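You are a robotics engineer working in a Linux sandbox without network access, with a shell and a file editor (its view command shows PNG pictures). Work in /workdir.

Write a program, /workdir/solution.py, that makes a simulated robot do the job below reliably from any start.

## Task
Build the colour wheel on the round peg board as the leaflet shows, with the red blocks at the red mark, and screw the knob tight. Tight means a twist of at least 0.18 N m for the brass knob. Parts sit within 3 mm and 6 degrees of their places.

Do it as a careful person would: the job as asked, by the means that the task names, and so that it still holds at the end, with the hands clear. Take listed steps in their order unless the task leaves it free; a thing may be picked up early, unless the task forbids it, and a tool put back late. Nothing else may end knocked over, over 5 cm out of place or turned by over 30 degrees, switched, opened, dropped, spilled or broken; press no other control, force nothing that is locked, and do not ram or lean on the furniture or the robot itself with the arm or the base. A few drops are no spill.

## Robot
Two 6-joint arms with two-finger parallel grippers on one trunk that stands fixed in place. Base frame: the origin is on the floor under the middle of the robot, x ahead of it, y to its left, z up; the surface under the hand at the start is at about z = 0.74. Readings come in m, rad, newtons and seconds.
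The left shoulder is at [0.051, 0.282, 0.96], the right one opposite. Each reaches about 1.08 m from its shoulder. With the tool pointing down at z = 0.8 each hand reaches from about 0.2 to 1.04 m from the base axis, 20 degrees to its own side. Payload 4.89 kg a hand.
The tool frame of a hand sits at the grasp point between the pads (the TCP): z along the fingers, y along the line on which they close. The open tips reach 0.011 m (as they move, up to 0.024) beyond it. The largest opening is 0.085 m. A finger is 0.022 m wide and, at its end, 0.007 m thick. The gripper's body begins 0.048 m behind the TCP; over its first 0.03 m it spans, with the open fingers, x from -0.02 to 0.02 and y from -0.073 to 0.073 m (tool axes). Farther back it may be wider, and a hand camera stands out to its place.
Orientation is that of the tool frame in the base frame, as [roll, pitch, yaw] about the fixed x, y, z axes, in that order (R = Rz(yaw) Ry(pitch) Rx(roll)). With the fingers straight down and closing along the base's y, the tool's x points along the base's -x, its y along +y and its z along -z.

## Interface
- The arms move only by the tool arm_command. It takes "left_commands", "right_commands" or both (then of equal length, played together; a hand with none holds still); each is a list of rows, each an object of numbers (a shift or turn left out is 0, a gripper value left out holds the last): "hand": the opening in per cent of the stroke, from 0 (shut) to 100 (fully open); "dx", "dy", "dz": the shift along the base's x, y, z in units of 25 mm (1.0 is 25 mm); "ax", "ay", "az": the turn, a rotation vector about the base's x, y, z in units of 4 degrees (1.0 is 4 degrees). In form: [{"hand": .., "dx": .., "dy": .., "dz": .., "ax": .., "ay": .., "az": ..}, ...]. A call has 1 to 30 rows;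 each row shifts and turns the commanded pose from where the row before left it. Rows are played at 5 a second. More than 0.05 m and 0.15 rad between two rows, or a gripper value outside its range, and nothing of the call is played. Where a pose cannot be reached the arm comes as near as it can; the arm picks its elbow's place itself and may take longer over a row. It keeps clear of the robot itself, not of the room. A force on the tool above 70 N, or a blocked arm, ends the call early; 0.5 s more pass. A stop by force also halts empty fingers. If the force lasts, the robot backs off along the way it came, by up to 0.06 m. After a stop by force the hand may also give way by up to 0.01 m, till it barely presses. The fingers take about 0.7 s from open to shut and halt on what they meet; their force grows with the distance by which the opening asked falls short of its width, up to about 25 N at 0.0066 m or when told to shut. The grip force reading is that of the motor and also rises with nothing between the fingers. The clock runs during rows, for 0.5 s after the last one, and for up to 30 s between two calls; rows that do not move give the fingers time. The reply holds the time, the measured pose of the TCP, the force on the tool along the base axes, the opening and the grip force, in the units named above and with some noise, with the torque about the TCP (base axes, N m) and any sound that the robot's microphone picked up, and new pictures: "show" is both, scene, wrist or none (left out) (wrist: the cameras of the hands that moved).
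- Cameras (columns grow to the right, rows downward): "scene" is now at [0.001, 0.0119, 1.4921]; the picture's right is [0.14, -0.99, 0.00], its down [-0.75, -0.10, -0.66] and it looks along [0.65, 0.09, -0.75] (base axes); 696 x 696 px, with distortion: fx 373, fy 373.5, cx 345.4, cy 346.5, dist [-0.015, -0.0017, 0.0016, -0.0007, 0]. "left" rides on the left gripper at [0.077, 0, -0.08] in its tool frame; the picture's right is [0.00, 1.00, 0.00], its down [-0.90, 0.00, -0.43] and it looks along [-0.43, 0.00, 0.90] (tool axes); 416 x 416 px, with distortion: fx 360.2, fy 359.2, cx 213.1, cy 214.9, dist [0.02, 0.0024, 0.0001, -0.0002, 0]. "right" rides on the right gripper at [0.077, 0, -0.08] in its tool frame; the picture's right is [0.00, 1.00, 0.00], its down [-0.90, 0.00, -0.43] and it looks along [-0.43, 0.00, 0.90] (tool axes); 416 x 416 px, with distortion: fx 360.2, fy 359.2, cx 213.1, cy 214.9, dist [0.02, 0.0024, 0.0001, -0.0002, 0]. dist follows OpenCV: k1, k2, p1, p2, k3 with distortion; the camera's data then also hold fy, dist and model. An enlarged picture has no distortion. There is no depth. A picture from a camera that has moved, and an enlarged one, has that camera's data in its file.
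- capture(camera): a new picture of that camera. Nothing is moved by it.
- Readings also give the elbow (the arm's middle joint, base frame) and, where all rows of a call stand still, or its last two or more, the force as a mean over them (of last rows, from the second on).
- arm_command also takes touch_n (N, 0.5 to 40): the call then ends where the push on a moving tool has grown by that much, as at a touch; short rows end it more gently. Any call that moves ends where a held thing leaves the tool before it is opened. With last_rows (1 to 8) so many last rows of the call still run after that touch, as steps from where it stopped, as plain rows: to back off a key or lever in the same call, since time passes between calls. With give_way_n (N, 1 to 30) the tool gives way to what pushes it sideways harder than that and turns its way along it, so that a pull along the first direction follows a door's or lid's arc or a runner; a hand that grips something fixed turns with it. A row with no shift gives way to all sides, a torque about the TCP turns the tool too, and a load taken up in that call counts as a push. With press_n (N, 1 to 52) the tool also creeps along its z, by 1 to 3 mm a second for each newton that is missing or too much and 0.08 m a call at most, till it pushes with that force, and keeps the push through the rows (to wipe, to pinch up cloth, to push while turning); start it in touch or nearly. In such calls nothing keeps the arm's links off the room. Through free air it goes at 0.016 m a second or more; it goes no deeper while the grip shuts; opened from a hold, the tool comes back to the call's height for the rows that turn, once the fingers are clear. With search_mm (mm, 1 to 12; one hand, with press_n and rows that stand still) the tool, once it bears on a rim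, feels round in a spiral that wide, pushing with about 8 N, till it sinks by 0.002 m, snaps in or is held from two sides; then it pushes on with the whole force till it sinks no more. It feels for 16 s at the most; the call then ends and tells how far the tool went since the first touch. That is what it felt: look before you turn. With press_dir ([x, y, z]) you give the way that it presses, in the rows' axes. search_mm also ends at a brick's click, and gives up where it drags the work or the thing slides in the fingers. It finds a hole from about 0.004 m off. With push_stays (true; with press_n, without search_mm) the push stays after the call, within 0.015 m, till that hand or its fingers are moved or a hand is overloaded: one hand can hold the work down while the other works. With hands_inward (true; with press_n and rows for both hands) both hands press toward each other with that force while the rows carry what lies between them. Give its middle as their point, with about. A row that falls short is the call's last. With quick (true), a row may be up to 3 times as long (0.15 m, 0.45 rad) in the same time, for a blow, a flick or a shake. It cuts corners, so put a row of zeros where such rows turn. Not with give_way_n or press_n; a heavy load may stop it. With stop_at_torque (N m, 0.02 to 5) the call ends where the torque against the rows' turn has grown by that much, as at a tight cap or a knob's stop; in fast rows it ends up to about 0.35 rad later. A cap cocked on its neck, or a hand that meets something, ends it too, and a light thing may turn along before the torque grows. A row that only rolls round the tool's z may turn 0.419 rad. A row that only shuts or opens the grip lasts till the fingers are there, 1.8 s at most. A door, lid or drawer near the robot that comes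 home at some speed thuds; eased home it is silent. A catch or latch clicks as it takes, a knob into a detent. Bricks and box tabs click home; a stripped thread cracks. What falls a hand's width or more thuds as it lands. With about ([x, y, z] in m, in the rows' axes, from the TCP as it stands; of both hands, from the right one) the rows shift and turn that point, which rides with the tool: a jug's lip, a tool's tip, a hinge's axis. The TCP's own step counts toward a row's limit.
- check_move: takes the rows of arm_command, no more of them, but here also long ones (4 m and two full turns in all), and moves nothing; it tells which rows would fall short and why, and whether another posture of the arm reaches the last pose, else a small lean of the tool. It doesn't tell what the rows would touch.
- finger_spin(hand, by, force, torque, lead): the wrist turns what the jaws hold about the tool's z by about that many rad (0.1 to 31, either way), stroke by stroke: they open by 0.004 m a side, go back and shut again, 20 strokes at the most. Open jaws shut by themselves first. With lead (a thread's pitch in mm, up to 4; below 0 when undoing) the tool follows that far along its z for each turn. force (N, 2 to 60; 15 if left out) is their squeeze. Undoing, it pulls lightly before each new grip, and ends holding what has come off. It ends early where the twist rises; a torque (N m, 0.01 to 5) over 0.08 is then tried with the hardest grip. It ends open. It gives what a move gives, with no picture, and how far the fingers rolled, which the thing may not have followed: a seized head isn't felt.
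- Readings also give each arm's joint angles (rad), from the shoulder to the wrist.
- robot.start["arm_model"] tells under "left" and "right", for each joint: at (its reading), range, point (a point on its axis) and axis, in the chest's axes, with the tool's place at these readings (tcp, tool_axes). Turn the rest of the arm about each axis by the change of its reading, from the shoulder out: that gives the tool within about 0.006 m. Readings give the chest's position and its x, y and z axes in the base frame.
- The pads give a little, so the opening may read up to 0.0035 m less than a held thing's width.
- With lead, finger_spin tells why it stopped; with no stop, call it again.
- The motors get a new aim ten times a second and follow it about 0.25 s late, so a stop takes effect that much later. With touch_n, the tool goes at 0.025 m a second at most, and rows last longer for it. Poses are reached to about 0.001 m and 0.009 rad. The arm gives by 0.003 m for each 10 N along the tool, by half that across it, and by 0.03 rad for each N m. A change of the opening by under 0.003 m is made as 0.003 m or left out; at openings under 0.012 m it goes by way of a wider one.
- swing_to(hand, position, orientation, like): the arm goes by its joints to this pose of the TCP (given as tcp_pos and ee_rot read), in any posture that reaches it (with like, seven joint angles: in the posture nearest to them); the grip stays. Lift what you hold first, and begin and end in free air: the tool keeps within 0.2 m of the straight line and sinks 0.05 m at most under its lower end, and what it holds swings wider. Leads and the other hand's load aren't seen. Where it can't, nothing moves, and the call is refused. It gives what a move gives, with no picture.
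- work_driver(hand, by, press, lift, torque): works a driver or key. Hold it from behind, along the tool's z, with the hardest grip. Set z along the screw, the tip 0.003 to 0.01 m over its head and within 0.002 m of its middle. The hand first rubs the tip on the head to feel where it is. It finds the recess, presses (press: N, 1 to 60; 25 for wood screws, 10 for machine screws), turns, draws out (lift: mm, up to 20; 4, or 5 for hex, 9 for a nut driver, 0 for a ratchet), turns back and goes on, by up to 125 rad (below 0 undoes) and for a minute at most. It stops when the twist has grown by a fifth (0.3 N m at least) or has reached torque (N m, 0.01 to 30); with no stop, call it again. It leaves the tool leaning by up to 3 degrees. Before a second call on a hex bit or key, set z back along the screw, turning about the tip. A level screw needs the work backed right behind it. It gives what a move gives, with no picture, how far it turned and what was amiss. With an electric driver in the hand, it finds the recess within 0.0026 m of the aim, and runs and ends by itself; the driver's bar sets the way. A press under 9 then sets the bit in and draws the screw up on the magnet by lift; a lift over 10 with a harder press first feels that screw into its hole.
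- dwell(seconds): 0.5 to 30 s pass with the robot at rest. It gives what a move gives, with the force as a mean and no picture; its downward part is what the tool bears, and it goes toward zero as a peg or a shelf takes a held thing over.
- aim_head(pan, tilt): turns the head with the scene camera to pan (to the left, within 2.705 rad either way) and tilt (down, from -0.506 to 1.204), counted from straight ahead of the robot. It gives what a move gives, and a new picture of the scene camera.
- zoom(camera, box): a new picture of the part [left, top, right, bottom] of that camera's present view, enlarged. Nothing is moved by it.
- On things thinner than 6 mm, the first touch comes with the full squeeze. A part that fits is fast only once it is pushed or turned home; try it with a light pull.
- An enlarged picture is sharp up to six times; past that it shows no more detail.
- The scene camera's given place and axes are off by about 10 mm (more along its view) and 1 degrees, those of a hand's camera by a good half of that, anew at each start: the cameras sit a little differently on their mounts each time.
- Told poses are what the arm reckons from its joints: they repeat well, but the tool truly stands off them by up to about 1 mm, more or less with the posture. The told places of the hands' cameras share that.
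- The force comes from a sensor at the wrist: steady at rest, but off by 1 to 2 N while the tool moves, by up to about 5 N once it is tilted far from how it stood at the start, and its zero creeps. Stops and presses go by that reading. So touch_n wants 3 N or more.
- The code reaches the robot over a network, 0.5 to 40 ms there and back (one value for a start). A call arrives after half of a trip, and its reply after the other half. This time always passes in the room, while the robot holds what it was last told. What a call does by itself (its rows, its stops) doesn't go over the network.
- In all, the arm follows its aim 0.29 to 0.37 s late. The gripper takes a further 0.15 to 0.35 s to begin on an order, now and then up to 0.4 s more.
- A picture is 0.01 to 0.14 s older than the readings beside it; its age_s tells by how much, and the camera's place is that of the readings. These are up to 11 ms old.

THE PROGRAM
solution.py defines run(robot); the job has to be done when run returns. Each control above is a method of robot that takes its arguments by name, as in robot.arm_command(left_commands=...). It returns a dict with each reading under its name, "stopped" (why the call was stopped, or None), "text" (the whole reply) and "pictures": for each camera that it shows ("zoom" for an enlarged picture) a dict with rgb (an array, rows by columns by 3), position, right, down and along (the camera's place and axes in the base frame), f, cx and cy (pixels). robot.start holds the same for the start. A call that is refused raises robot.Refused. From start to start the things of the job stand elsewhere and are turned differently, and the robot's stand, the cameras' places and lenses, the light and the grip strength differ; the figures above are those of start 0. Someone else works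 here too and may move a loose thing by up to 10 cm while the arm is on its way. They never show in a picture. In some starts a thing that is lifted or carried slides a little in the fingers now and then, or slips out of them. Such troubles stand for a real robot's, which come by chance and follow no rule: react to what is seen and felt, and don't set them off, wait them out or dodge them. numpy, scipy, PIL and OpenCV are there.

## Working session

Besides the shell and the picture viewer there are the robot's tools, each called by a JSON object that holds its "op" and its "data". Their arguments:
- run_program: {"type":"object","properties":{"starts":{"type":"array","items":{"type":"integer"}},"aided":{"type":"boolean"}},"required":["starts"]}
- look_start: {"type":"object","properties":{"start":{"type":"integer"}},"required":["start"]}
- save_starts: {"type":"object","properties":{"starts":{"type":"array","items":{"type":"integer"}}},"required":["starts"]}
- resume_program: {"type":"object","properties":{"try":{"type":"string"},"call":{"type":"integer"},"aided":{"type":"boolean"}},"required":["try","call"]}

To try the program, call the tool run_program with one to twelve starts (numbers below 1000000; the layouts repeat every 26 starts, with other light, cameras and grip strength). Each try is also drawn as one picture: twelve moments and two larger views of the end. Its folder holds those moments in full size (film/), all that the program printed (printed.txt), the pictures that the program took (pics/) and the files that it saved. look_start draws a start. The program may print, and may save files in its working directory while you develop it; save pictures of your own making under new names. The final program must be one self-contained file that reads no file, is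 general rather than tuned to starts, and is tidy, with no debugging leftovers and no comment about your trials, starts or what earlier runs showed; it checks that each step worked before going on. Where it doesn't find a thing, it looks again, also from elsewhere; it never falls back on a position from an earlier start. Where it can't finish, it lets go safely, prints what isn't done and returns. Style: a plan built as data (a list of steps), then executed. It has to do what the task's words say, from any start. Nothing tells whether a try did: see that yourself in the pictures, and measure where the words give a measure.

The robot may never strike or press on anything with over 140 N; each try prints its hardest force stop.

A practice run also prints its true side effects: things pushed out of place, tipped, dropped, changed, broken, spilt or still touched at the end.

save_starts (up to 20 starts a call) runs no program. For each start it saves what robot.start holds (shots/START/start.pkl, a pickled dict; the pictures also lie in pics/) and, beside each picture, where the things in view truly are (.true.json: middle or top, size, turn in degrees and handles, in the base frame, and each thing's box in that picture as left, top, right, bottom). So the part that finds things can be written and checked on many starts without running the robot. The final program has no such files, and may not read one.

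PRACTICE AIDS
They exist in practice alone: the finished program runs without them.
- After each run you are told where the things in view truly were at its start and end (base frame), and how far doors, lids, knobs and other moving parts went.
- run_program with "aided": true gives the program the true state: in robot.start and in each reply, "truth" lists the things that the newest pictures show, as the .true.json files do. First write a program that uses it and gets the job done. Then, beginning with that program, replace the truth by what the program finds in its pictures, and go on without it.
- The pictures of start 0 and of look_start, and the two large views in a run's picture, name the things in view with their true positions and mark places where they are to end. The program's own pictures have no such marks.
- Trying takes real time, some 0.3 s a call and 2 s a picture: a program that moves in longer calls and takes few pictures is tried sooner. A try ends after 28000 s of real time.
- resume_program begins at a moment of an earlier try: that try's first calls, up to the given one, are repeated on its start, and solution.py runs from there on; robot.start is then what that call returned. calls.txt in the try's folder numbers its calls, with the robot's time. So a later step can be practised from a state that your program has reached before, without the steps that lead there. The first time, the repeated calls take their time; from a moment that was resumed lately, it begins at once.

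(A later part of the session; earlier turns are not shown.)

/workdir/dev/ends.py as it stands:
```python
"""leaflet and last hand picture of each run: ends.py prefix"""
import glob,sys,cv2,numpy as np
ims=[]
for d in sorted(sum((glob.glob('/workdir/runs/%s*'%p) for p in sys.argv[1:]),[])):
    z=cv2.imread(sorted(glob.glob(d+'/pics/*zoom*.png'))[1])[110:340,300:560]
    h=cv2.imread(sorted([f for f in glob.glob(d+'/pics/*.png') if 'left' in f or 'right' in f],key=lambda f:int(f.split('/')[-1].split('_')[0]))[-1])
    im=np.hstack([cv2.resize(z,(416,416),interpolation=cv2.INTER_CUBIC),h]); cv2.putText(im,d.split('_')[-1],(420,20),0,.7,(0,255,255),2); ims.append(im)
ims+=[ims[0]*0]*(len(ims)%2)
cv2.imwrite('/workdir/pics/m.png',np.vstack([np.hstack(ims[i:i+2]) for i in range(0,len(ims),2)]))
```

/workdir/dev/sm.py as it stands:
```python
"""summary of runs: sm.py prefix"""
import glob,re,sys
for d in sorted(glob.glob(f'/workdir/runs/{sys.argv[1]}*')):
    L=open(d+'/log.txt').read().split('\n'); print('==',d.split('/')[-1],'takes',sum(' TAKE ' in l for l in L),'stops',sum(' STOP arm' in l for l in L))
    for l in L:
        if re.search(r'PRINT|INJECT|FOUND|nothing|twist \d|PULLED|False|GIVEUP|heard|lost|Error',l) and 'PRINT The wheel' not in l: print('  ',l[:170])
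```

{"op": "run_program", "data": {"starts": [182,183,184,185,186,188,190,191,193,195,196,197]}}

```text
start 182: the program ran to its end; ended at 841 s after 424 calls; force stops 0; side effects: none; picture: runs/037_start182/film.png
truly, at the start (base frame, m): round peg board middle [0.854, 0.179, 0.79], turned -88.0 degrees; deep red block middle [0.643, 0.291, 0.749], turned 172.0 degrees; deep orange block middle [0.736, 0.362, 0.749], turned 87.0 degrees; deep yellow block middle [0.927, 0.499, 0.749], turned -74.0 degrees; deep green block middle [0.841, 0.369, 0.749], turned -78.0 degrees; deep teal block middle [0.831, 0.511, 0.749], turned -77.0 degrees; deep blue block middle [0.67, 0.537, 0.749], turned -1.0 degrees; deep purple block middle [0.656, 0.41, 0.749], turned 135.0 degrees; deep pink block middle [0.967, 0.405, 0.749], turned -164.0 degrees; pale red block middle [0.98, -0.136, 0.755], turned 89.0 degrees; pale orange block middle [0.987, -0.044, 0.755], turned -126.0 degrees; pale yellow block middle [0.64, -0.121, 0.755], turned 95.0 degrees; pale green block middle [0.836, -0.115, 0.755], turned -109.0 degrees; pale teal block middle [0.878, -0.012, 0.755], turned -68.0 degrees; pale blue block middle [0.653, 0.135, 0.755], turned 87.0 degrees; pale purple block middle [0.705, 0.01, 0.755], turned -79.0 degrees
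truly, at the end (base frame, m): round peg board middle [0.854, 0.18, 0.79], turned -88.0 degrees; deep red block middle [0.772, 0.178, 0.769], turned 91.0 degrees; deep orange block middle [0.797, 0.12, 0.769], turned 137.0 degrees; deep yellow block middle [0.856, 0.098, 0.769], turned -178.0 degrees; deep green block middle [0.914, 0.123, 0.769], turned -133.0 degrees; deep teal block middle [0.936, 0.182, 0.769], turned -88.0 degrees; deep blue block middle [0.91, 0.24, 0.769], turned -44.0 degrees; deep purple block middle [0.851, 0.262, 0.769], turned 2.0 degrees; deep pink block middle [0.795, 0.236, 0.769], turned 46.0 degrees; pale red block middle [0.808, 0.178, 0.775], turned 92.0 degrees; pale orange block middle [0.823, 0.146, 0.775], turned 137.0 degrees; pale yellow block middle [0.855, 0.134, 0.775], turned -178.0 degrees; pale green block middle [0.887, 0.148, 0.775], turned -133.0 degrees; pale teal block middle [0.9, 0.181, 0.775], turned -89.0 degrees; pale blue block middle [0.886, 0.214, 0.775], turned -44.0 degrees; pale purple block middle [0.852, 0.226, 0.775], turned 1.0 degrees
fit the pale red block: stopped in row 2 (right hand): the held thing left the tool; the commanded pose is now the measured one
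The brass knob took a twist of 0.26 N m.
The wheel is built and the knob is tight.
cpu 36 s, robot 841 s, 424 calls

start 183: the program ran to its end; ended at 1039 s after 519 calls; force stops 0; side effects: none; picture: runs/037_start183/film.png
truly, at the start (base frame, m): round peg board middle [0.852, 0.175, 0.79], turned -93.0 degrees; deep red block middle [0.653, 0.365, 0.749], turned -4.0 degrees; deep orange block middle [0.858, 0.42, 0.749], turned -88.0 degrees; deep yellow block middle [1.045, 0.53, 0.749], turned -7.0 degrees; deep green block middle [0.773, 0.372, 0.749], turned -164.0 degrees; deep teal block middle [0.85, 0.52, 0.749], turned 91.0 degrees; deep blue block middle [0.661, 0.465, 0.749], turned -116.0 degrees; deep purple block middle [0.755, 0.493, 0.749], turned -89.0 degrees; deep pink block middle [0.956, 0.401, 0.749], turned -179.0 degrees; pale red block middle [0.992, -0.111, 0.755], turned 70.0 degrees; pale orange block middle [0.94, -0.033, 0.755], turned -103.0 degrees; pale yellow block middle [0.638, -0.044, 0.755], turned 160.0 degrees; pale green block middle [0.731, -0.098, 0.755], turned -129.0 degrees; pale teal block middle [0.776, -0.025, 0.755], turned 91.0 degrees; pale blue block middle [0.718, -0.003, 0.755], turned 69.0 degrees; pale purple block middle [0.851, -0.001, 0.755], turned 12.0 degrees
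truly, at the end (base frame, m): round peg board middle [0.852, 0.175, 0.79], turned -94.0 degrees; deep red block middle [0.77, 0.18, 0.769], turned 87.0 degrees; deep orange block middle [0.791, 0.121, 0.769], turned 132.0 degrees; deep yellow block middle [0.846, 0.093, 0.769], turned 176.0 degrees; deep green block middle [0.905, 0.113, 0.769], turned -139.0 degrees; deep teal block middle [0.934, 0.17, 0.769], turned -94.0 degrees; deep blue block middle [0.913, 0.229, 0.769], turned -48.0 degrees; deep purple block middle [0.857, 0.257, 0.769], turned -4.0 degrees; deep pink block middle [0.798, 0.236, 0.769], turned 42.0 degrees; pale red block middle [0.806, 0.178, 0.775], turned 86.0 degrees; pale orange block middle [0.817, 0.145, 0.775], turned 131.0 degrees; pale yellow block middle [0.849, 0.129, 0.775], turned 176.0 degrees; pale green block middle [0.882, 0.14, 0.775], turned -138.0 degrees; pale teal block middle [0.898, 0.172, 0.775], turned -94.0 degrees; pale blue block middle [0.886, 0.205, 0.775], turned -49.0 degrees; pale purple block middle [0.854, 0.221, 0.775], turned -4.0 degrees
fit the pale yellow block: the fingers did not get round the pale yellow block
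fit the pale teal block: the pale teal block does not go in
fit the pale pink block: stopped in row 5 (left hand): the held thing left the tool; the commanded pose is now the measured one
fit the black hub: stopped in row 6 (right hand): the held thing left the tool; the commanded pose is now the measured one
The brass knob took a twist of 0.27 N m.
The wheel is built and the knob is tight.
cpu 50 s, robot 1039 s, 519 calls

start 184: the program ran to its end; ended at 912 s after 473 calls; force stops 0; side effects: none; picture: runs/037_start184/film.png
truly, at the start (base frame, m): round peg board middle [0.839, 0.011, 0.79], turned -90.0 degrees; deep red block middle [0.657, 0.091, 0.749], turned -62.0 degrees; deep orange block middle [0.738, 0.209, 0.749], turned 21.0 degrees; deep yellow block middle [1.038, 0.324, 0.749], turned 144.0 degrees; deep green block middle [0.819, 0.22, 0.749], turned -93.0 degrees; deep teal block middle [0.85, 0.362, 0.749], turned -62.0 degrees; deep blue block middle [0.644, 0.283, 0.749], turned 173.0 degrees; deep purple block middle [0.75, 0.338, 0.749], turned -62.0 degrees; deep pink block middle [1.012, 0.22, 0.749], turned -139.0 degrees; pale red block middle [0.899, -0.303, 0.755], turned 123.0 degrees; pale orange block middle [0.942, -0.223, 0.755], turned 46.0 degrees; pale yellow block middle [0.631, -0.263, 0.755], turned 8.0 degrees; pale green block middle [0.696, -0.164, 0.755], turned -95.0 degrees; pale teal block middle [0.75, -0.194, 0.755], turned -97.0 degrees; pale blue block middle [0.655, -0.011, 0.755], turned -114.0 degrees; pale purple block middle [0.876, -0.179, 0.755], turned -91.0 degrees
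truly, at the end (base frame, m): round peg board middle [0.836, 0.011, 0.79], turned -91.0 degrees; deep red block middle [0.754, 0.013, 0.769], turned 89.0 degrees; deep orange block middle [0.777, -0.045, 0.769], turned 134.0 degrees; deep yellow block middle [0.834, -0.07, 0.769], turned 179.0 degrees; deep green block middle [0.893, -0.048, 0.769], turned -136.0 degrees; deep teal block middle [0.918, 0.01, 0.769], turned -91.0 degrees; deep blue block middle [0.895, 0.067, 0.769], turned -46.0 degrees; deep purple block middle [0.838, 0.093, 0.769], turned -1.0 degrees; deep pink block middle [0.78, 0.07, 0.769], turned 43.0 degrees; pale red block middle [0.79, 0.012, 0.775], turned 89.0 degrees; pale orange block middle [0.803, -0.021, 0.775], turned 133.0 degrees; pale yellow block middle [0.835, -0.035, 0.775], turned 179.0 degrees; pale green block middle [0.868, -0.022, 0.775], turned -136.0 degrees; pale teal block middle [0.882, 0.011, 0.775], turned -91.0 degrees; pale blue block middle [0.869, 0.043, 0.775], turned -46.0 degrees; pale purple block middle [0.837, 0.057, 0.775], turned -1.0 degrees
fit the deep yellow block: stopped in row 2 (left hand): the held thing left the tool; the commanded pose is now the measured one
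fit the deep purple block: stopped in row 11 (left hand): the held thing left the tool; the commanded pose is now the measured one
The brass knob took a twist of 0.26 N m.
The wheel is built and the knob is tight.
cpu 45 s, robot 912 s, 473 calls

start 185: the program ran to its end; ended at 914 s after 462 calls; force stops 0; side effects: none; picture: runs/037_start185/film.png
truly, at the start (base frame, m): round peg board middle [0.907, 0.13, 0.79], turned -90.0 degrees; deep red block middle [0.7, 0.159, 0.749], turned 48.0 degrees; deep orange block middle [0.806, 0.316, 0.749], turned -99.0 degrees; deep yellow block middle [0.978, 0.477, 0.749], turned -107.0 degrees; deep green block middle [0.867, 0.322, 0.749], turned -85.0 degrees; deep teal block middle [0.898, 0.469, 0.749], turned -64.0 degrees; deep blue block middle [0.721, 0.369, 0.749], turned 34.0 degrees; deep purple block middle [0.791, 0.48, 0.749], turned -100.0 degrees; deep pink block middle [0.999, 0.345, 0.749], turned -5.0 degrees; pale red block middle [1.012, -0.153, 0.755], turned 97.0 degrees; pale orange block middle [0.967, -0.085, 0.755], turned -88.0 degrees; pale yellow block middle [0.661, -0.057, 0.755], turned -50.0 degrees; pale green block middle [0.825, -0.173, 0.755], turned -111.0 degrees; pale teal block middle [0.792, -0.074, 0.755], turned -79.0 degrees; pale blue block middle [0.725, 0.077, 0.755], turned -165.0 degrees; pale purple block middle [0.876, -0.091, 0.755], turned -107.0 degrees
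truly, at the end (base frame, m): round peg board middle [0.873, 0.131, 0.79], turned -90.0 degrees; deep red block middle [0.791, 0.13, 0.769], turned 91.0 degrees; deep orange block middle [0.816, 0.072, 0.769], turned 135.0 degrees; deep yellow block middle [0.874, 0.049, 0.769], turned -179.0 degrees; deep green block middle [0.931, 0.073, 0.769], turned -134.0 degrees; deep teal block middle [0.955, 0.131, 0.769], turned -90.0 degrees; deep blue block middle [0.931, 0.189, 0.769], turned -44.0 degrees; deep purple block middle [0.872, 0.212, 0.769], turned 0.0 degrees; deep pink block middle [0.815, 0.188, 0.769], turned 45.0 degrees; pale red block middle [0.827, 0.13, 0.775], turned 90.0 degrees; pale orange block middle [0.841, 0.097, 0.775], turned 136.0 degrees; pale yellow block middle [0.874, 0.084, 0.775], turned -180.0 degrees; pale green block middle [0.906, 0.099, 0.775], turned -135.0 degrees; pale teal block middle [0.919, 0.131, 0.775], turned -89.0 degrees; pale blue block middle [0.906, 0.163, 0.775], turned -43.0 degrees; pale purple block middle [0.873, 0.177, 0.775], turned 1.0 degrees
fit the pale orange block: the fingers did not get round the pale orange block
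The brass knob took a twist of 0.31 N m.
The wheel is built and the knob is tight.
cpu 43 s, robot 914 s, 462 calls

start 186: the program ran to its end; ended at 851 s after 429 calls; force stops 0; side effects: none; picture: runs/037_start186/film.png
truly, at the start (base frame, m): round peg board middle [0.877, 0.063, 0.79], turned -90.0 degrees; deep red block middle [0.694, 0.172, 0.749], turned -24.0 degrees; deep orange block middle [0.701, 0.272, 0.749], turned -65.0 degrees; deep yellow block middle [1.019, 0.358, 0.749], turned 2.0 degrees; deep green block middle [0.805, 0.267, 0.749], turned -89.0 degrees; deep teal block middle [0.884, 0.36, 0.749], turned -77.0 degrees; deep blue block middle [0.689, 0.405, 0.749], turned -133.0 degrees; deep purple block middle [0.807, 0.374, 0.749], turned -105.0 degrees; deep pink block middle [0.926, 0.259, 0.749], turned -27.0 degrees; pale red block middle [1.012, -0.209, 0.755], turned 137.0 degrees; pale orange block middle [0.989, -0.117, 0.755], turned 123.0 degrees; pale yellow block middle [0.725, -0.173, 0.755], turned 0.0 degrees; pale green block middle [0.815, -0.232, 0.755], turned -43.0 degrees; pale teal block middle [0.814, -0.099, 0.755], turned 94.0 degrees; pale blue block middle [0.725, -0.115, 0.755], turned -88.0 degrees; pale purple block middle [0.915, -0.132, 0.755], turned 3.0 degrees
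truly, at the end (base frame, m): round peg board middle [0.876, 0.064, 0.79], turned -90.0 degrees; deep red block middle [0.794, 0.064, 0.769], turned 90.0 degrees; deep orange block middle [0.818, 0.007, 0.769], turned 135.0 degrees; deep yellow block middle [0.876, -0.017, 0.769], turned 180.0 degrees; deep green block middle [0.933, 0.006, 0.769], turned -135.0 degrees; deep teal block middle [0.958, 0.064, 0.769], turned -90.0 degrees; deep blue block middle [0.933, 0.122, 0.769], turned -45.0 degrees; deep purple block middle [0.875, 0.146, 0.769], turned 0.0 degrees; deep pink block middle [0.818, 0.121, 0.769], turned 45.0 degrees; pale red block middle [0.83, 0.064, 0.775], turned 90.0 degrees; pale orange block middle [0.843, 0.032, 0.775], turned 135.0 degrees; pale yellow block middle [0.876, 0.018, 0.775], turned 180.0 degrees; pale green block middle [0.908, 0.032, 0.775], turned -135.0 degrees; pale teal block middle [0.922, 0.064, 0.775], turned -89.0 degrees; pale blue block middle [0.909, 0.097, 0.775], turned -45.0 degrees; pale purple block middle [0.875, 0.111, 0.775], turned 0.0 degrees
fit the deep yellow block: stopped in row 2 (left hand): the held thing left the tool; the commanded pose is now the measured one
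The brass knob took a twist of 0.32 N m.
The wheel is built and the knob is tight.
cpu 35 s, robot 851 s, 429 calls

start 188: the program ran to its end; ended at 796 s after 406 calls; force stops 0; side effects: none; picture: runs/037_start188/film.png
truly, at the start (base frame, m): round peg board middle [0.858, 0.008, 0.79], turned -94.0 degrees; deep red block middle [0.65, 0.062, 0.749], turned -121.0 degrees; deep orange block middle [0.714, 0.204, 0.749], turned -50.0 degrees; deep yellow block middle [0.955, 0.327, 0.749], turned 171.0 degrees; deep green block middle [0.826, 0.241, 0.749], turned 162.0 degrees; deep teal block middle [0.838, 0.352, 0.749], turned -75.0 degrees; deep blue block middle [0.641, 0.311, 0.749], turned 60.0 degrees; deep purple block middle [0.757, 0.368, 0.749], turned 97.0 degrees; deep pink block middle [0.919, 0.235, 0.749], turned 97.0 degrees; pale red block middle [0.927, -0.237, 0.755], turned 154.0 degrees; pale orange block middle [0.937, -0.169, 0.755], turned -83.0 degrees; pale yellow block middle [0.69, -0.377, 0.755], turned -37.0 degrees; pale green block middle [0.751, -0.29, 0.755], turned -20.0 degrees; pale teal block middle [0.718, -0.211, 0.755], turned -37.0 degrees; pale blue block middle [0.66, -0.087, 0.755], turned 73.0 degrees; pale purple block middle [0.801, -0.168, 0.755], turned -85.0 degrees
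truly, at the end (base frame, m): round peg board middle [0.858, 0.008, 0.79], turned -94.0 degrees; deep red block middle [0.776, 0.014, 0.769], turned 85.0 degrees; deep orange block middle [0.796, -0.046, 0.769], turned 131.0 degrees; deep yellow block middle [0.851, -0.074, 0.769], turned 176.0 degrees; deep green block middle [0.911, -0.055, 0.769], turned -139.0 degrees; deep teal block middle [0.94, 0.002, 0.769], turned -94.0 degrees; deep blue block middle [0.919, 0.061, 0.769], turned -49.0 degrees; deep purple block middle [0.863, 0.089, 0.769], turned -4.0 degrees; deep pink block middle [0.804, 0.069, 0.769], turned 41.0 degrees; pale red block middle [0.812, 0.011, 0.775], turned 85.0 degrees; pale orange block middle [0.822, -0.022, 0.775], turned 130.0 degrees; pale yellow block middle [0.854, -0.038, 0.775], turned 176.0 degrees; pale green block middle [0.888, -0.027, 0.775], turned -139.0 degrees; pale teal block middle [0.903, 0.004, 0.775], turned -94.0 degrees; pale blue block middle [0.893, 0.038, 0.775], turned -49.0 degrees; pale purple block middle [0.861, 0.054, 0.775], turned -4.0 degrees
The brass knob took a twist of 0.27 N m.
The wheel is built and the knob is tight.
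cpu 31 s, robot 796 s, 406 calls

start 190: the program ran to its end; ended at 821 s after 427 calls; force stops 0; side effects: none; picture: runs/037_start190/film.png
truly, at the start (base frame, m): round peg board middle [0.832, 0.176, 0.79], turned -89.0 degrees; deep red block middle [0.639, 0.326, 0.749], turned -171.0 degrees; deep orange block middle [0.768, 0.357, 0.749], turned 83.0 degrees; deep yellow block middle [0.953, 0.53, 0.749], turned 32.0 degrees; deep green block middle [0.843, 0.423, 0.749], turned -84.0 degrees; deep teal block middle [0.862, 0.535, 0.749], turned 108.0 degrees; deep blue block middle [0.663, 0.429, 0.749], turned -89.0 degrees; deep purple block middle [0.761, 0.456, 0.749], turned 172.0 degrees; deep pink block middle [0.95, 0.384, 0.749], turned 100.0 degrees; pale red block middle [1.035, -0.084, 0.755], turned -67.0 degrees; pale orange block middle [0.974, -0.005, 0.755], turned 178.0 degrees; pale yellow block middle [0.682, -0.098, 0.755], turned 73.0 degrees; pale green block middle [0.77, -0.055, 0.755], turned -37.0 degrees; pale teal block middle [0.739, 0.018, 0.755], turned 172.0 degrees; pale blue block middle [0.639, 0.086, 0.755], turned -147.0 degrees; pale purple block middle [0.902, -0.031, 0.755], turned 67.0 degrees
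truly, at the end (base frame, m): round peg board middle [0.83, 0.176, 0.79], turned -90.0 degrees; deep red block middle [0.749, 0.177, 0.769], turned 90.0 degrees; deep orange block middle [0.772, 0.119, 0.769], turned 134.0 degrees; deep yellow block middle [0.83, 0.095, 0.769], turned 179.0 degrees; deep green block middle [0.888, 0.118, 0.769], turned -136.0 degrees; deep teal block middle [0.912, 0.176, 0.769], turned -90.0 degrees; deep blue block middle [0.889, 0.234, 0.769], turned -46.0 degrees; deep purple block middle [0.831, 0.258, 0.769], turned -1.0 degrees; deep pink block middle [0.773, 0.234, 0.769], turned 44.0 degrees; pale red block middle [0.784, 0.176, 0.775], turned 90.0 degrees; pale orange block middle [0.797, 0.144, 0.775], turned 135.0 degrees; pale yellow block middle [0.83, 0.13, 0.775], turned 180.0 degrees; pale green block middle [0.863, 0.144, 0.775], turned -136.0 degrees; pale teal block middle [0.876, 0.176, 0.775], turned -91.0 degrees; pale blue block middle [0.863, 0.209, 0.775], turned -45.0 degrees; pale purple block middle [0.83, 0.222, 0.775], turned -1.0 degrees
fit the pale teal block: the pale teal block cannot go to its seat as it is held
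The brass knob took a twist of 0.31 N m.
The wheel is built and the knob is tight.
cpu 34 s, robot 821 s, 427 calls

start 191: the program ran to its end; ended at 849 s after 422 calls; force stops 0; side effects: none; picture: runs/037_start191/film.png
truly, at the start (base frame, m): round peg board middle [0.83, 0.22, 0.79], turned -90.0 degrees; deep red block middle [0.665, 0.299, 0.749], turned -77.0 degrees; deep orange block middle [0.746, 0.411, 0.749], turned 116.0 degrees; deep yellow block middle [0.929, 0.557, 0.749], turned -134.0 degrees; deep green block middle [0.827, 0.413, 0.749], turned -90.0 degrees; deep teal block middle [0.834, 0.536, 0.749], turned -95.0 degrees; deep blue block middle [0.674, 0.543, 0.749], turned -112.0 degrees; deep purple block middle [0.648, 0.427, 0.749], turned -107.0 degrees; deep pink block middle [0.946, 0.44, 0.749], turned 113.0 degrees; pale red block middle [0.906, 0.038, 0.755], turned -76.0 degrees; pale orange block middle [0.979, -0.031, 0.755], turned -3.0 degrees; pale yellow block middle [0.698, -0.107, 0.755], turned 58.0 degrees; pale green block middle [0.691, -0.018, 0.755], turned -34.0 degrees; pale teal block middle [0.757, -0.01, 0.755], turned -100.0 degrees; pale blue block middle [0.662, 0.104, 0.755], turned 77.0 degrees; pale purple block middle [0.84, 0.047, 0.755], turned -91.0 degrees
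truly, at the end (base frame, m): round peg board middle [0.829, 0.219, 0.79], turned -90.0 degrees; deep red block middle [0.747, 0.219, 0.769], turned 90.0 degrees; deep orange block middle [0.771, 0.161, 0.769], turned 135.0 degrees; deep yellow block middle [0.829, 0.137, 0.769], turned -180.0 degrees; deep green block middle [0.887, 0.161, 0.769], turned -135.0 degrees; deep teal block middle [0.911, 0.22, 0.769], turned -90.0 degrees; deep blue block middle [0.887, 0.277, 0.769], turned -45.0 degrees; deep purple block middle [0.829, 0.301, 0.769], turned 0.0 degrees; deep pink block middle [0.771, 0.277, 0.769], turned 45.0 degrees; pale red block middle [0.783, 0.219, 0.775], turned 90.0 degrees; pale orange block middle [0.796, 0.187, 0.775], turned 135.0 degrees; pale yellow block middle [0.829, 0.173, 0.775], turned -180.0 degrees; pale green block middle [0.861, 0.187, 0.775], turned -135.0 degrees; pale teal block middle [0.875, 0.22, 0.775], turned -90.0 degrees; pale blue block middle [0.861, 0.252, 0.775], turned -44.0 degrees; pale purple block middle [0.828, 0.265, 0.775], turned 0.0 degrees
fit the pale orange block: the pale orange block has slid in the fingers
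The brass knob took a twist of 0.26 N m.
The wheel is built and the knob is tight.
cpu 38 s, robot 849 s, 422 calls

start 193: the program ran to its end; ended at 799 s after 395 calls; force stops 0; side effects: none; picture: runs/037_start193/film.png
truly, at the start (base frame, m): round peg board middle [0.854, 0.153, 0.79], turned -93.0 degrees; deep red block middle [0.657, 0.339, 0.749], turned -162.0 degrees; deep orange block middle [0.776, 0.341, 0.749], turned -80.0 degrees; deep yellow block middle [0.955, 0.486, 0.749], turned -20.0 degrees; deep green block middle [0.855, 0.385, 0.749], turned -97.0 degrees; deep teal block middle [0.841, 0.478, 0.749], turned 10.0 degrees; deep blue block middle [0.655, 0.432, 0.749], turned -157.0 degrees; deep purple block middle [0.743, 0.449, 0.749], turned -101.0 degrees; deep pink block middle [0.956, 0.367, 0.749], turned -37.0 degrees; pale red block middle [0.883, -0.202, 0.755], turned -21.0 degrees; pale orange block middle [0.909, -0.102, 0.755], turned -78.0 degrees; pale yellow block middle [0.644, -0.221, 0.755], turned 118.0 degrees; pale green block middle [0.661, -0.097, 0.755], turned 70.0 degrees; pale teal block middle [0.752, -0.066, 0.755], turned 171.0 degrees; pale blue block middle [0.652, 0.006, 0.755], turned 84.0 degrees; pale purple block middle [0.84, -0.067, 0.755], turned 85.0 degrees
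truly, at the end (base frame, m): round peg board middle [0.776, 0.13, 0.79], turned -108.0 degrees; deep red block middle [0.698, 0.156, 0.769], turned 72.0 degrees; deep orange block middle [0.703, 0.094, 0.769], turned 116.0 degrees; deep yellow block middle [0.75, 0.052, 0.769], turned 161.0 degrees; deep green block middle [0.813, 0.057, 0.769], turned -153.0 degrees; deep teal block middle [0.853, 0.104, 0.769], turned -108.0 degrees; deep blue block middle [0.849, 0.166, 0.769], turned -63.0 degrees; deep purple block middle [0.802, 0.208, 0.769], turned -18.0 degrees; deep pink block middle [0.739, 0.203, 0.769], turned 26.0 degrees; pale red block middle [0.732, 0.144, 0.775], turned 72.0 degrees; pale orange block middle [0.735, 0.11, 0.775], turned 117.0 degrees; pale yellow block middle [0.761, 0.087, 0.775], turned 162.0 degrees; pale green block middle [0.797, 0.089, 0.775], turned -153.0 degrees; pale teal block middle [0.82, 0.115, 0.775], turned -108.0 degrees; pale blue block middle [0.817, 0.151, 0.775], turned -64.0 degrees; pale purple block middle [0.79, 0.174, 0.775], turned -18.0 degrees
calibrate the left camera: the left camera's pictures of the board do not agree
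The brass knob took a twist of 0.26 N m.
The wheel is built and the knob is tight.
cpu 38 s, robot 799 s, 395 calls

start 195: the program ran to its end; ended at 960 s after 505 calls; force stops 0; side effects: none; picture: runs/037_start195/film.png
truly, at the start (base frame, m): round peg board middle [0.851, 0.131, 0.79], turned -98.0 degrees; deep red block middle [0.676, 0.351, 0.749], turned 107.0 degrees; deep orange block middle [0.766, 0.352, 0.749], turned -81.0 degrees; deep yellow block middle [0.948, 0.454, 0.749], turned 10.0 degrees; deep green block middle [0.84, 0.364, 0.749], turned 115.0 degrees; deep teal block middle [0.814, 0.475, 0.749], turned 62.0 degrees; deep blue block middle [0.645, 0.499, 0.749], turned 132.0 degrees; deep purple block middle [0.727, 0.5, 0.749], turned 86.0 degrees; deep pink block middle [0.969, 0.37, 0.749], turned -95.0 degrees; pale red block middle [0.999, -0.204, 0.755], turned 52.0 degrees; pale orange block middle [0.967, -0.106, 0.755], turned 118.0 degrees; pale yellow block middle [0.676, -0.217, 0.755], turned -32.0 degrees; pale green block middle [0.757, -0.144, 0.755], turned 126.0 degrees; pale teal block middle [0.63, 0.028, 0.755], turned -56.0 degrees; pale blue block middle [0.647, -0.086, 0.755], turned -80.0 degrees; pale purple block middle [0.847, -0.057, 0.755], turned -69.0 degrees
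truly, at the end (base frame, m): round peg board middle [0.849, 0.132, 0.79], turned -98.0 degrees; deep red block middle [0.768, 0.143, 0.769], turned 82.0 degrees; deep orange block middle [0.784, 0.082, 0.769], turned 127.0 degrees; deep yellow block middle [0.838, 0.051, 0.769], turned 172.0 degrees; deep green block middle [0.899, 0.067, 0.769], turned -142.0 degrees; deep teal block middle [0.93, 0.121, 0.769], turned -98.0 degrees; deep blue block middle [0.914, 0.181, 0.769], turned -52.0 degrees; deep purple block middle [0.859, 0.212, 0.769], turned -8.0 degrees; deep pink block middle [0.799, 0.197, 0.769], turned 38.0 degrees; pale red block middle [0.803, 0.137, 0.775], turned 82.0 degrees; pale orange block middle [0.812, 0.103, 0.775], turned 128.0 degrees; pale yellow block middle [0.843, 0.086, 0.775], turned 173.0 degrees; pale green block middle [0.877, 0.095, 0.775], turned -143.0 degrees; pale teal block middle [0.895, 0.125, 0.775], turned -98.0 degrees; pale blue block middle [0.885, 0.16, 0.775], turned -52.0 degrees; pale purple block middle [0.855, 0.177, 0.775], turned -8.0 degrees
fit the pale orange block: stopped in row 3 (right hand): the held thing left the tool; the commanded pose is now the measured one
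The brass knob took a twist of 0.29 N m.
The wheel is built and the knob is tight.
cpu 57 s, robot 960 s, 505 calls

start 196: the program ran to its end; ended at 871 s after 429 calls; force stops 0; side effects: none; picture: runs/037_start196/film.png
truly, at the start (base frame, m): round peg board middle [0.88, 0.07, 0.79], turned -90.0 degrees; deep red block middle [0.7, 0.284, 0.749], turned -96.0 degrees; deep orange block middle [0.704, 0.168, 0.749], turned -119.0 degrees; deep yellow block middle [1.017, 0.359, 0.749], turned 120.0 degrees; deep green block middle [0.849, 0.251, 0.749], turned -78.0 degrees; deep teal block middle [0.924, 0.391, 0.749], turned 86.0 degrees; deep blue block middle [0.704, 0.393, 0.749], turned 37.0 degrees; deep purple block middle [0.82, 0.45, 0.749], turned 146.0 degrees; deep pink block middle [0.934, 0.272, 0.749], turned 75.0 degrees; pale red block middle [0.897, -0.307, 0.755], turned -125.0 degrees; pale orange block middle [0.998, -0.164, 0.755], turned 140.0 degrees; pale yellow block middle [0.706, -0.249, 0.755], turned 61.0 degrees; pale green block middle [0.796, -0.191, 0.755], turned -36.0 degrees; pale teal block middle [0.808, -0.113, 0.755], turned 107.0 degrees; pale blue block middle [0.715, -0.015, 0.755], turned 120.0 degrees; pale purple block middle [0.917, -0.105, 0.755], turned -80.0 degrees
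truly, at the end (base frame, m): round peg board middle [0.866, 0.071, 0.79], turned -93.0 degrees; deep red block middle [0.785, 0.076, 0.769], turned 87.0 degrees; deep orange block middle [0.805, 0.017, 0.769], turned 132.0 degrees; deep yellow block middle [0.861, -0.011, 0.769], turned 177.0 degrees; deep green block middle [0.92, 0.01, 0.769], turned -139.0 degrees; deep teal block middle [0.948, 0.066, 0.769], turned -94.0 degrees; deep blue block middle [0.927, 0.125, 0.769], turned -49.0 degrees; deep purple block middle [0.871, 0.153, 0.769], turned -3.0 degrees; deep pink block middle [0.812, 0.132, 0.769], turned 42.0 degrees; pale red block middle [0.82, 0.073, 0.775], turned 87.0 degrees; pale orange block middle [0.832, 0.04, 0.775], turned 132.0 degrees; pale yellow block middle [0.863, 0.025, 0.775], turned 177.0 degrees; pale green block middle [0.897, 0.036, 0.775], turned -138.0 degrees; pale teal block middle [0.912, 0.068, 0.775], turned -94.0 degrees; pale blue block middle [0.901, 0.101, 0.775], turned -49.0 degrees; pale purple block middle [0.869, 0.117, 0.775], turned -4.0 degrees
fit the pale red block: the fingers did not get round the pale red block
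The brass knob took a twist of 0.36 N m.
The wheel is built and the knob is tight.
cpu 40 s, robot 871 s, 429 calls

start 197: the program ran to its end; ended at 905 s after 457 calls; force stops 0; side effects: none; picture: runs/037_start197/film.png
truly, at the start (base frame, m): round peg board middle [0.83, 0.02, 0.79], turned -90.0 degrees; deep red block middle [0.637, 0.259, 0.749], turned 177.0 degrees; deep orange block middle [0.744, 0.238, 0.749], turned -107.0 degrees; deep yellow block middle [0.963, 0.31, 0.749], turned -67.0 degrees; deep green block middle [0.852, 0.239, 0.749], turned -103.0 degrees; deep teal block middle [0.866, 0.34, 0.749], turned 178.0 degrees; deep blue block middle [0.674, 0.361, 0.749], turned -114.0 degrees; deep purple block middle [0.777, 0.354, 0.749], turned -106.0 degrees; deep pink block middle [0.964, 0.203, 0.749], turned 31.0 degrees; pale red block middle [0.905, -0.23, 0.755], turned 3.0 degrees; pale orange block middle [0.89, -0.147, 0.755], turned -140.0 degrees; pale yellow block middle [0.703, -0.25, 0.755], turned -135.0 degrees; pale green block middle [0.769, -0.243, 0.755], turned 101.0 degrees; pale teal block middle [0.742, -0.143, 0.755], turned 71.0 degrees; pale blue block middle [0.656, -0.086, 0.755], turned 60.0 degrees; pale purple block middle [0.818, -0.158, 0.755], turned -118.0 degrees
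truly, at the end (base frame, m): round peg board middle [0.867, 0.05, 0.79], turned -88.0 degrees; deep red block middle [0.785, 0.047, 0.769], turned 92.0 degrees; deep orange block middle [0.811, -0.009, 0.769], turned 137.0 degrees; deep yellow block middle [0.869, -0.031, 0.769], turned -178.0 degrees; deep green block middle [0.927, -0.005, 0.769], turned -133.0 degrees; deep teal block middle [0.949, 0.053, 0.769], turned -88.0 degrees; deep blue block middle [0.923, 0.11, 0.769], turned -43.0 degrees; deep purple block middle [0.864, 0.132, 0.769], turned 2.0 degrees; deep pink block middle [0.807, 0.106, 0.769], turned 47.0 degrees; pale red block middle [0.821, 0.049, 0.775], turned 92.0 degrees; pale orange block middle [0.835, 0.016, 0.775], turned 137.0 degrees; pale yellow block middle [0.868, 0.004, 0.775], turned -178.0 degrees; pale green block middle [0.9, 0.019, 0.775], turned -133.0 degrees; pale teal block middle [0.914, 0.052, 0.775], turned -88.0 degrees; pale blue block middle [0.898, 0.084, 0.775], turned -43.0 degrees; pale purple block middle [0.865, 0.096, 0.775], turned 2.0 degrees
calibrate the left camera: the left camera's pictures of the board do not agree
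The brass knob took a twist of 0.29 N m.
The wheel is built and the knob is tight.
cpu 40 s, robot 905 s, 457 calls
```

```bash
cd /workdir/dev && python3 sm.py 037 | cut -c1-150 | head -120; python3 ends.py 037
```

```text
== 037_start182 takes 24 stops 1
   [122 176s]   seat deep green block False 1 sup 0.96 n 101 [-0.   -0.13  3.08 -0.37 -0.54  0.17]
   [199 292s] PRINT fit the pale red block: stopped in row 2 (right hand): the held thing left the tool; the commanded pose is now the measured one
   [199 292s]   lost pale red block
   [211 312s] FOUND pale red block 4 (array([ 922.69, -120.51,  754.85]), 'up+0')
   [419 834s]   twist 0.26 [854.  179.7 859.3]
   [421 835s] PRINT The brass knob took a twist of 0.26 N m.
   [424 841s] PRINT cpu 36 s, robot 841 s, 424 calls
== 037_start183 takes 28 stops 6
   [236 364s]   lost pale yellow block
   [236 364s] PRINT fit the pale yellow block: the fingers did not get round the pale yellow block
   [247 380s] FOUND pale yellow block 4 (array([ 627.19, -142.32,  755.44]), 'up+0')
   [299 477s]   insert False 33.0 mm F [1.9, 0.7, 0.8] aim-tool [ 0. -0. -0.] mm [0. 0. 0.] deg
   [305 500s]   insert False 32.6 mm F [1.6, 1.0, 0.5] aim-tool [-0.  0.  0.] mm [ 0. -0. -0.] deg
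   [311 524s]   insert False 32.7 mm F [2.3, 0.7, 1.1] aim-tool [-0.  0.  0.] mm [-0.  0.  0.] deg
   [311 524s] PRINT fit the pale teal block: the pale teal block does not go in
   [314 532s]   lost pale teal block
   [327 547s] FOUND pale teal block 4 (array([719.81, 356.63, 755.44]), 'up+0')
   [388 654s] PRINT fit the pale pink block: stopped in row 5 (left hand): the held thing left the tool; the commanded pose is now the measured one
   [388 654s]   lost pale pink block
   [399 670s] FOUND pale pink block 4 (array([ 851.22, -112.49,  755.44]), 'up+0')
   [421 714s] PRINT fit the black hub: stopped in row 6 (right hand): the held thing left the tool; the commanded pose is now the measured one
   [421 714s]   lost black hub
   [433 734s] FOUND black hub 4 (array([ 843.57, -159.63,  759.89]), 'up+1')
   [514 1031s]   twist 0.27 [852.8 175.3 858.1]
   [516 1032s] PRINT The brass knob took a twist of 0.27 N m.
   [519 1039s] PRINT cpu 50 s, robot 1039 s, 519 calls
== 037_start184 takes 25 stops 11
   [102 145s] PRINT fit the deep yellow block: stopped in row 2 (left hand): the held thing left the tool; the commanded pose is now the measured one
   [104 150s]   hold False [ 0. -0.  0.] mm [-0. -0.  0.] deg gap 0.0 sup 0.00
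   [105 154s]   lost deep yellow block
   [130 185s] FOUND deep yellow block 4 (array([1037.5 ,  321.65,  749.19]), 'up+0')
   [185 287s]   seat deep blue block False 1 sup 0.96 n 101 [-0.13 -0.32  1.42  2.88 -0.84  0.39]
   [198 305s] PRINT fit the deep purple block: stopped in row 11 (left hand): the held thing left the tool; the commanded pose is now the measured one
   [200 308s]   hold False [ 0. -0. -0.] mm [-0. -0.  0.] deg gap 0.0 sup 0.01
   [201 312s]   lost deep purple block
   [214 326s] FOUND deep purple block 4 (array([804.79, 182.25, 749.19]), 'up+0')
   [319 500s]   seat pale green block False 1 sup 0.97 n 77 [ 0.14 -0.13  2.12  1.05 -1.01 -0.4 ]
   [468 905s]   twist 0.26 [836.1  11.2 857.8]
   [470 907s] PRINT The brass knob took a twist of 0.26 N m.
   [473 912s] PRINT cpu 45 s, robot 912 s, 473 calls
== 037_start185 takes 25 stops 2
   [80 114s] PULLED [-35.   0.   0.] [872.97 130.17 760.23]
   [133 200s]   seat deep green block False 1 sup 1.00 n 105 [-0.15 -0.3   0.75  1.5  -2.31  0.42]
   [224 342s]   lost pale orange block
   [224 342s] PRINT fit the pale orange block: the fingers did not get round the pale orange block
   [235 357s] FOUND pale orange block 4 (array([1007.04,  -48.35,  755.04]), 'up+0')
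   [245 379s]   lost pale orange block
   [256 391s] FOUND pale orange block 4 (array([734.77, -15.42, 755.04]), 'up+0')
   [457 907s]   twist 0.31 [873.2 131.  857.1]
   [459 908s] PRINT The brass knob took a twist of 0.31 N m.
   [462 914s] PRINT cpu 43 s, robot 914 s, 462 calls
== 037_start186 takes 25 stops 4
   [102 142s] PRINT fit the deep yellow block: stopped in row 2 (left hand): the held thing left the tool; the commanded pose is now the measured one
   [102 142s]   lost deep yellow block
   [112 154s] FOUND deep yellow block 4 (array([1019.63,  358.47,  748.74]), 'up+0')
   [424 844s]   twist 0.32 [875.4  63.8 857. ]
   [426 846s] PRINT The brass knob took a twist of 0.32 N m.
   [429 851s] PRINT cpu 35 s, robot 851 s, 429 calls
== 037_start188 takes 23 stops 0
   [401 789s]   twist 0.27 [857.8   7.3 859.3]
   [403 790s] PRINT The brass knob took a twist of 0.27 N m.
   [406 796s] PRINT cpu 31 s, robot 796 s, 406 calls
== 037_start190 takes 22 stops 4
   [142 192s]   seat deep green block False 1 sup 0.99 n 104 [ 0.01 -0.32  2.65  0.28 -1.06 -0.17]
   [278 415s] PRINT fit the pale teal block: the pale teal block cannot go to its seat as it is held
   [422 814s]   twist 0.31 [831.2 176.6 856.9]
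   [424 816s] PRINT The brass knob took a twist of 0.31 N m.
   [427 821s] PRINT cpu 34 s, robot 821 s, 427 calls
== 037_start191 takes 22 stops 6
   [168 240s]   seat deep blue block False 1 sup 1.00 n 105 [-0.01 -0.36  1.06  2.34  0.28  0.38]
   [223 334s] PRINT fit the pale orange block: the pale orange block has slid in the fingers
   [342 563s]   seat black hub False 1 sup 0.80 n 77 [ 0.01  0.03  3.49 -2.9   1.74  0.05]
   [417 842s]   twist 0.26 [829.7 219.7 857.6]
   [419 844s] PRINT The brass knob took a twist of 0.26 N m.
   [422 849s] PRINT cpu 38 s, robot 849 s, 422 calls
== 037_start193 takes 21 stops 1
   [20 22s] PRINT calibrate the left camera: the left camera's pictures of the board do not agree
   [139 208s]   seat deep green block False 1 sup 0.98 n 103 [-0.02 -0.26  4.29 -1.4  -1.08  0.08]
   [390 792s]   twist 0.26 [776.  130.2 856. ]
   [392 794s] PRINT The brass knob took a twist of 0.26 N m.
   [395 799s] PRINT cpu 38 s, robot 799 s, 395 calls
== 037_start195 takes 25 stops 2
   [163 268s]   seat deep blue block False 1 sup 1.00 n 105 [-0.05 -0.44  1.13  2.58 -0.15  0.46]
   [216 349s] PRINT fit the pale orange block: stopped in row 3 (right hand): the held thing left the tool; the commanded pose is now the measured one
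   [218 354s]   hold False [0. 0. 0.] mm [-0. -0.  0.] deg gap 0.0 sup 0.00
   [219 358s]   lost pale orange block
   [233 376s]   nothing pale orange block 4 False
   [241 385s]   seat pale orange block False 4 sup 0.31 n 104 [-0.12 -0.2   0.55  2.62  0.65 -0.45]
   [241 385s]   nothing pale orange block 4 False
   [249 394s]   nothing pale orange block 4 False
   [257 403s]   nothing pale orange block 4 False
   [265 412s]   nothing pale orange block 4 False
   [273 421s]   nothing pale orange block 4 False
   [281 429s]   nothing pale orange block 4 False
   [290 444s] FOUND pale orange block 4 (array([ 908.44, -124.34,  757.62]), 'end+1')
   [299 466s]   lost pale orange block
   [311 482s] FOUND pale orange block 4 (array([625.89, 145.52, 754.5 ]), 'up+0')
   [500 953s]   twist 0.29 [848.2 130.8 857.1]
   [502 955s] PRINT The brass knob took a twist of 0.29 N m.
   [505 960s] PRINT cpu 57 s, robot 960 s, 505 calls
== 037_start196 takes 24 stops 1
   [93 137s] PULLED [-14.   0.   0.] [867.17  69.98 760.33]
   [193 295s]   lost pale red block
   [193 295s] PRINT fit the pale red block: the fingers did not get round the pale red block
   [203 308s] FOUND pale red block 4 (array([ 937.61, -343.09,  756.02]), 'up+0')
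   [212 325s]   lost pale red block
   [223 336s] FOUND pale red block 4 (array([ 930.99, -330.64,  756.02]), 'up+0')
   [424 864s]   twist 0.36 [866.3  71.4 858.7]
   [426 865s] PRINT The brass knob took a twist of 0.36 N m.
   [429 871s] PRINT cpu 40 s, robot 871 s, 429 calls
== 037_start197 takes 24 stops 1
   [20 21s] PRINT calibrate the left camera: the left camera's pictures of the board do not agree
   [96 136s] PULLED [-49.  21.   0.] [867.58  50.9  760.22]
   [227 350s]   seat deep pink block False 1 sup 1.00 n 105 [-0.07 -0.3   1.95  2.02 -0.48  0.18]
   [259 414s]   insert False 32.2 mm F [0.2, -0.3, -1.1] aim-tool [0. 0. 0.] mm [ 0. -0.  0.] deg
   [452 898s]   twist 0.29000000000000004 [867.5  51.  856.9]
   [454 900s] PRINT The brass knob took a twist of 0.29 N m.
   [457 905s] PRINT cpu 40 s, robot 905 s, 457 calls
```

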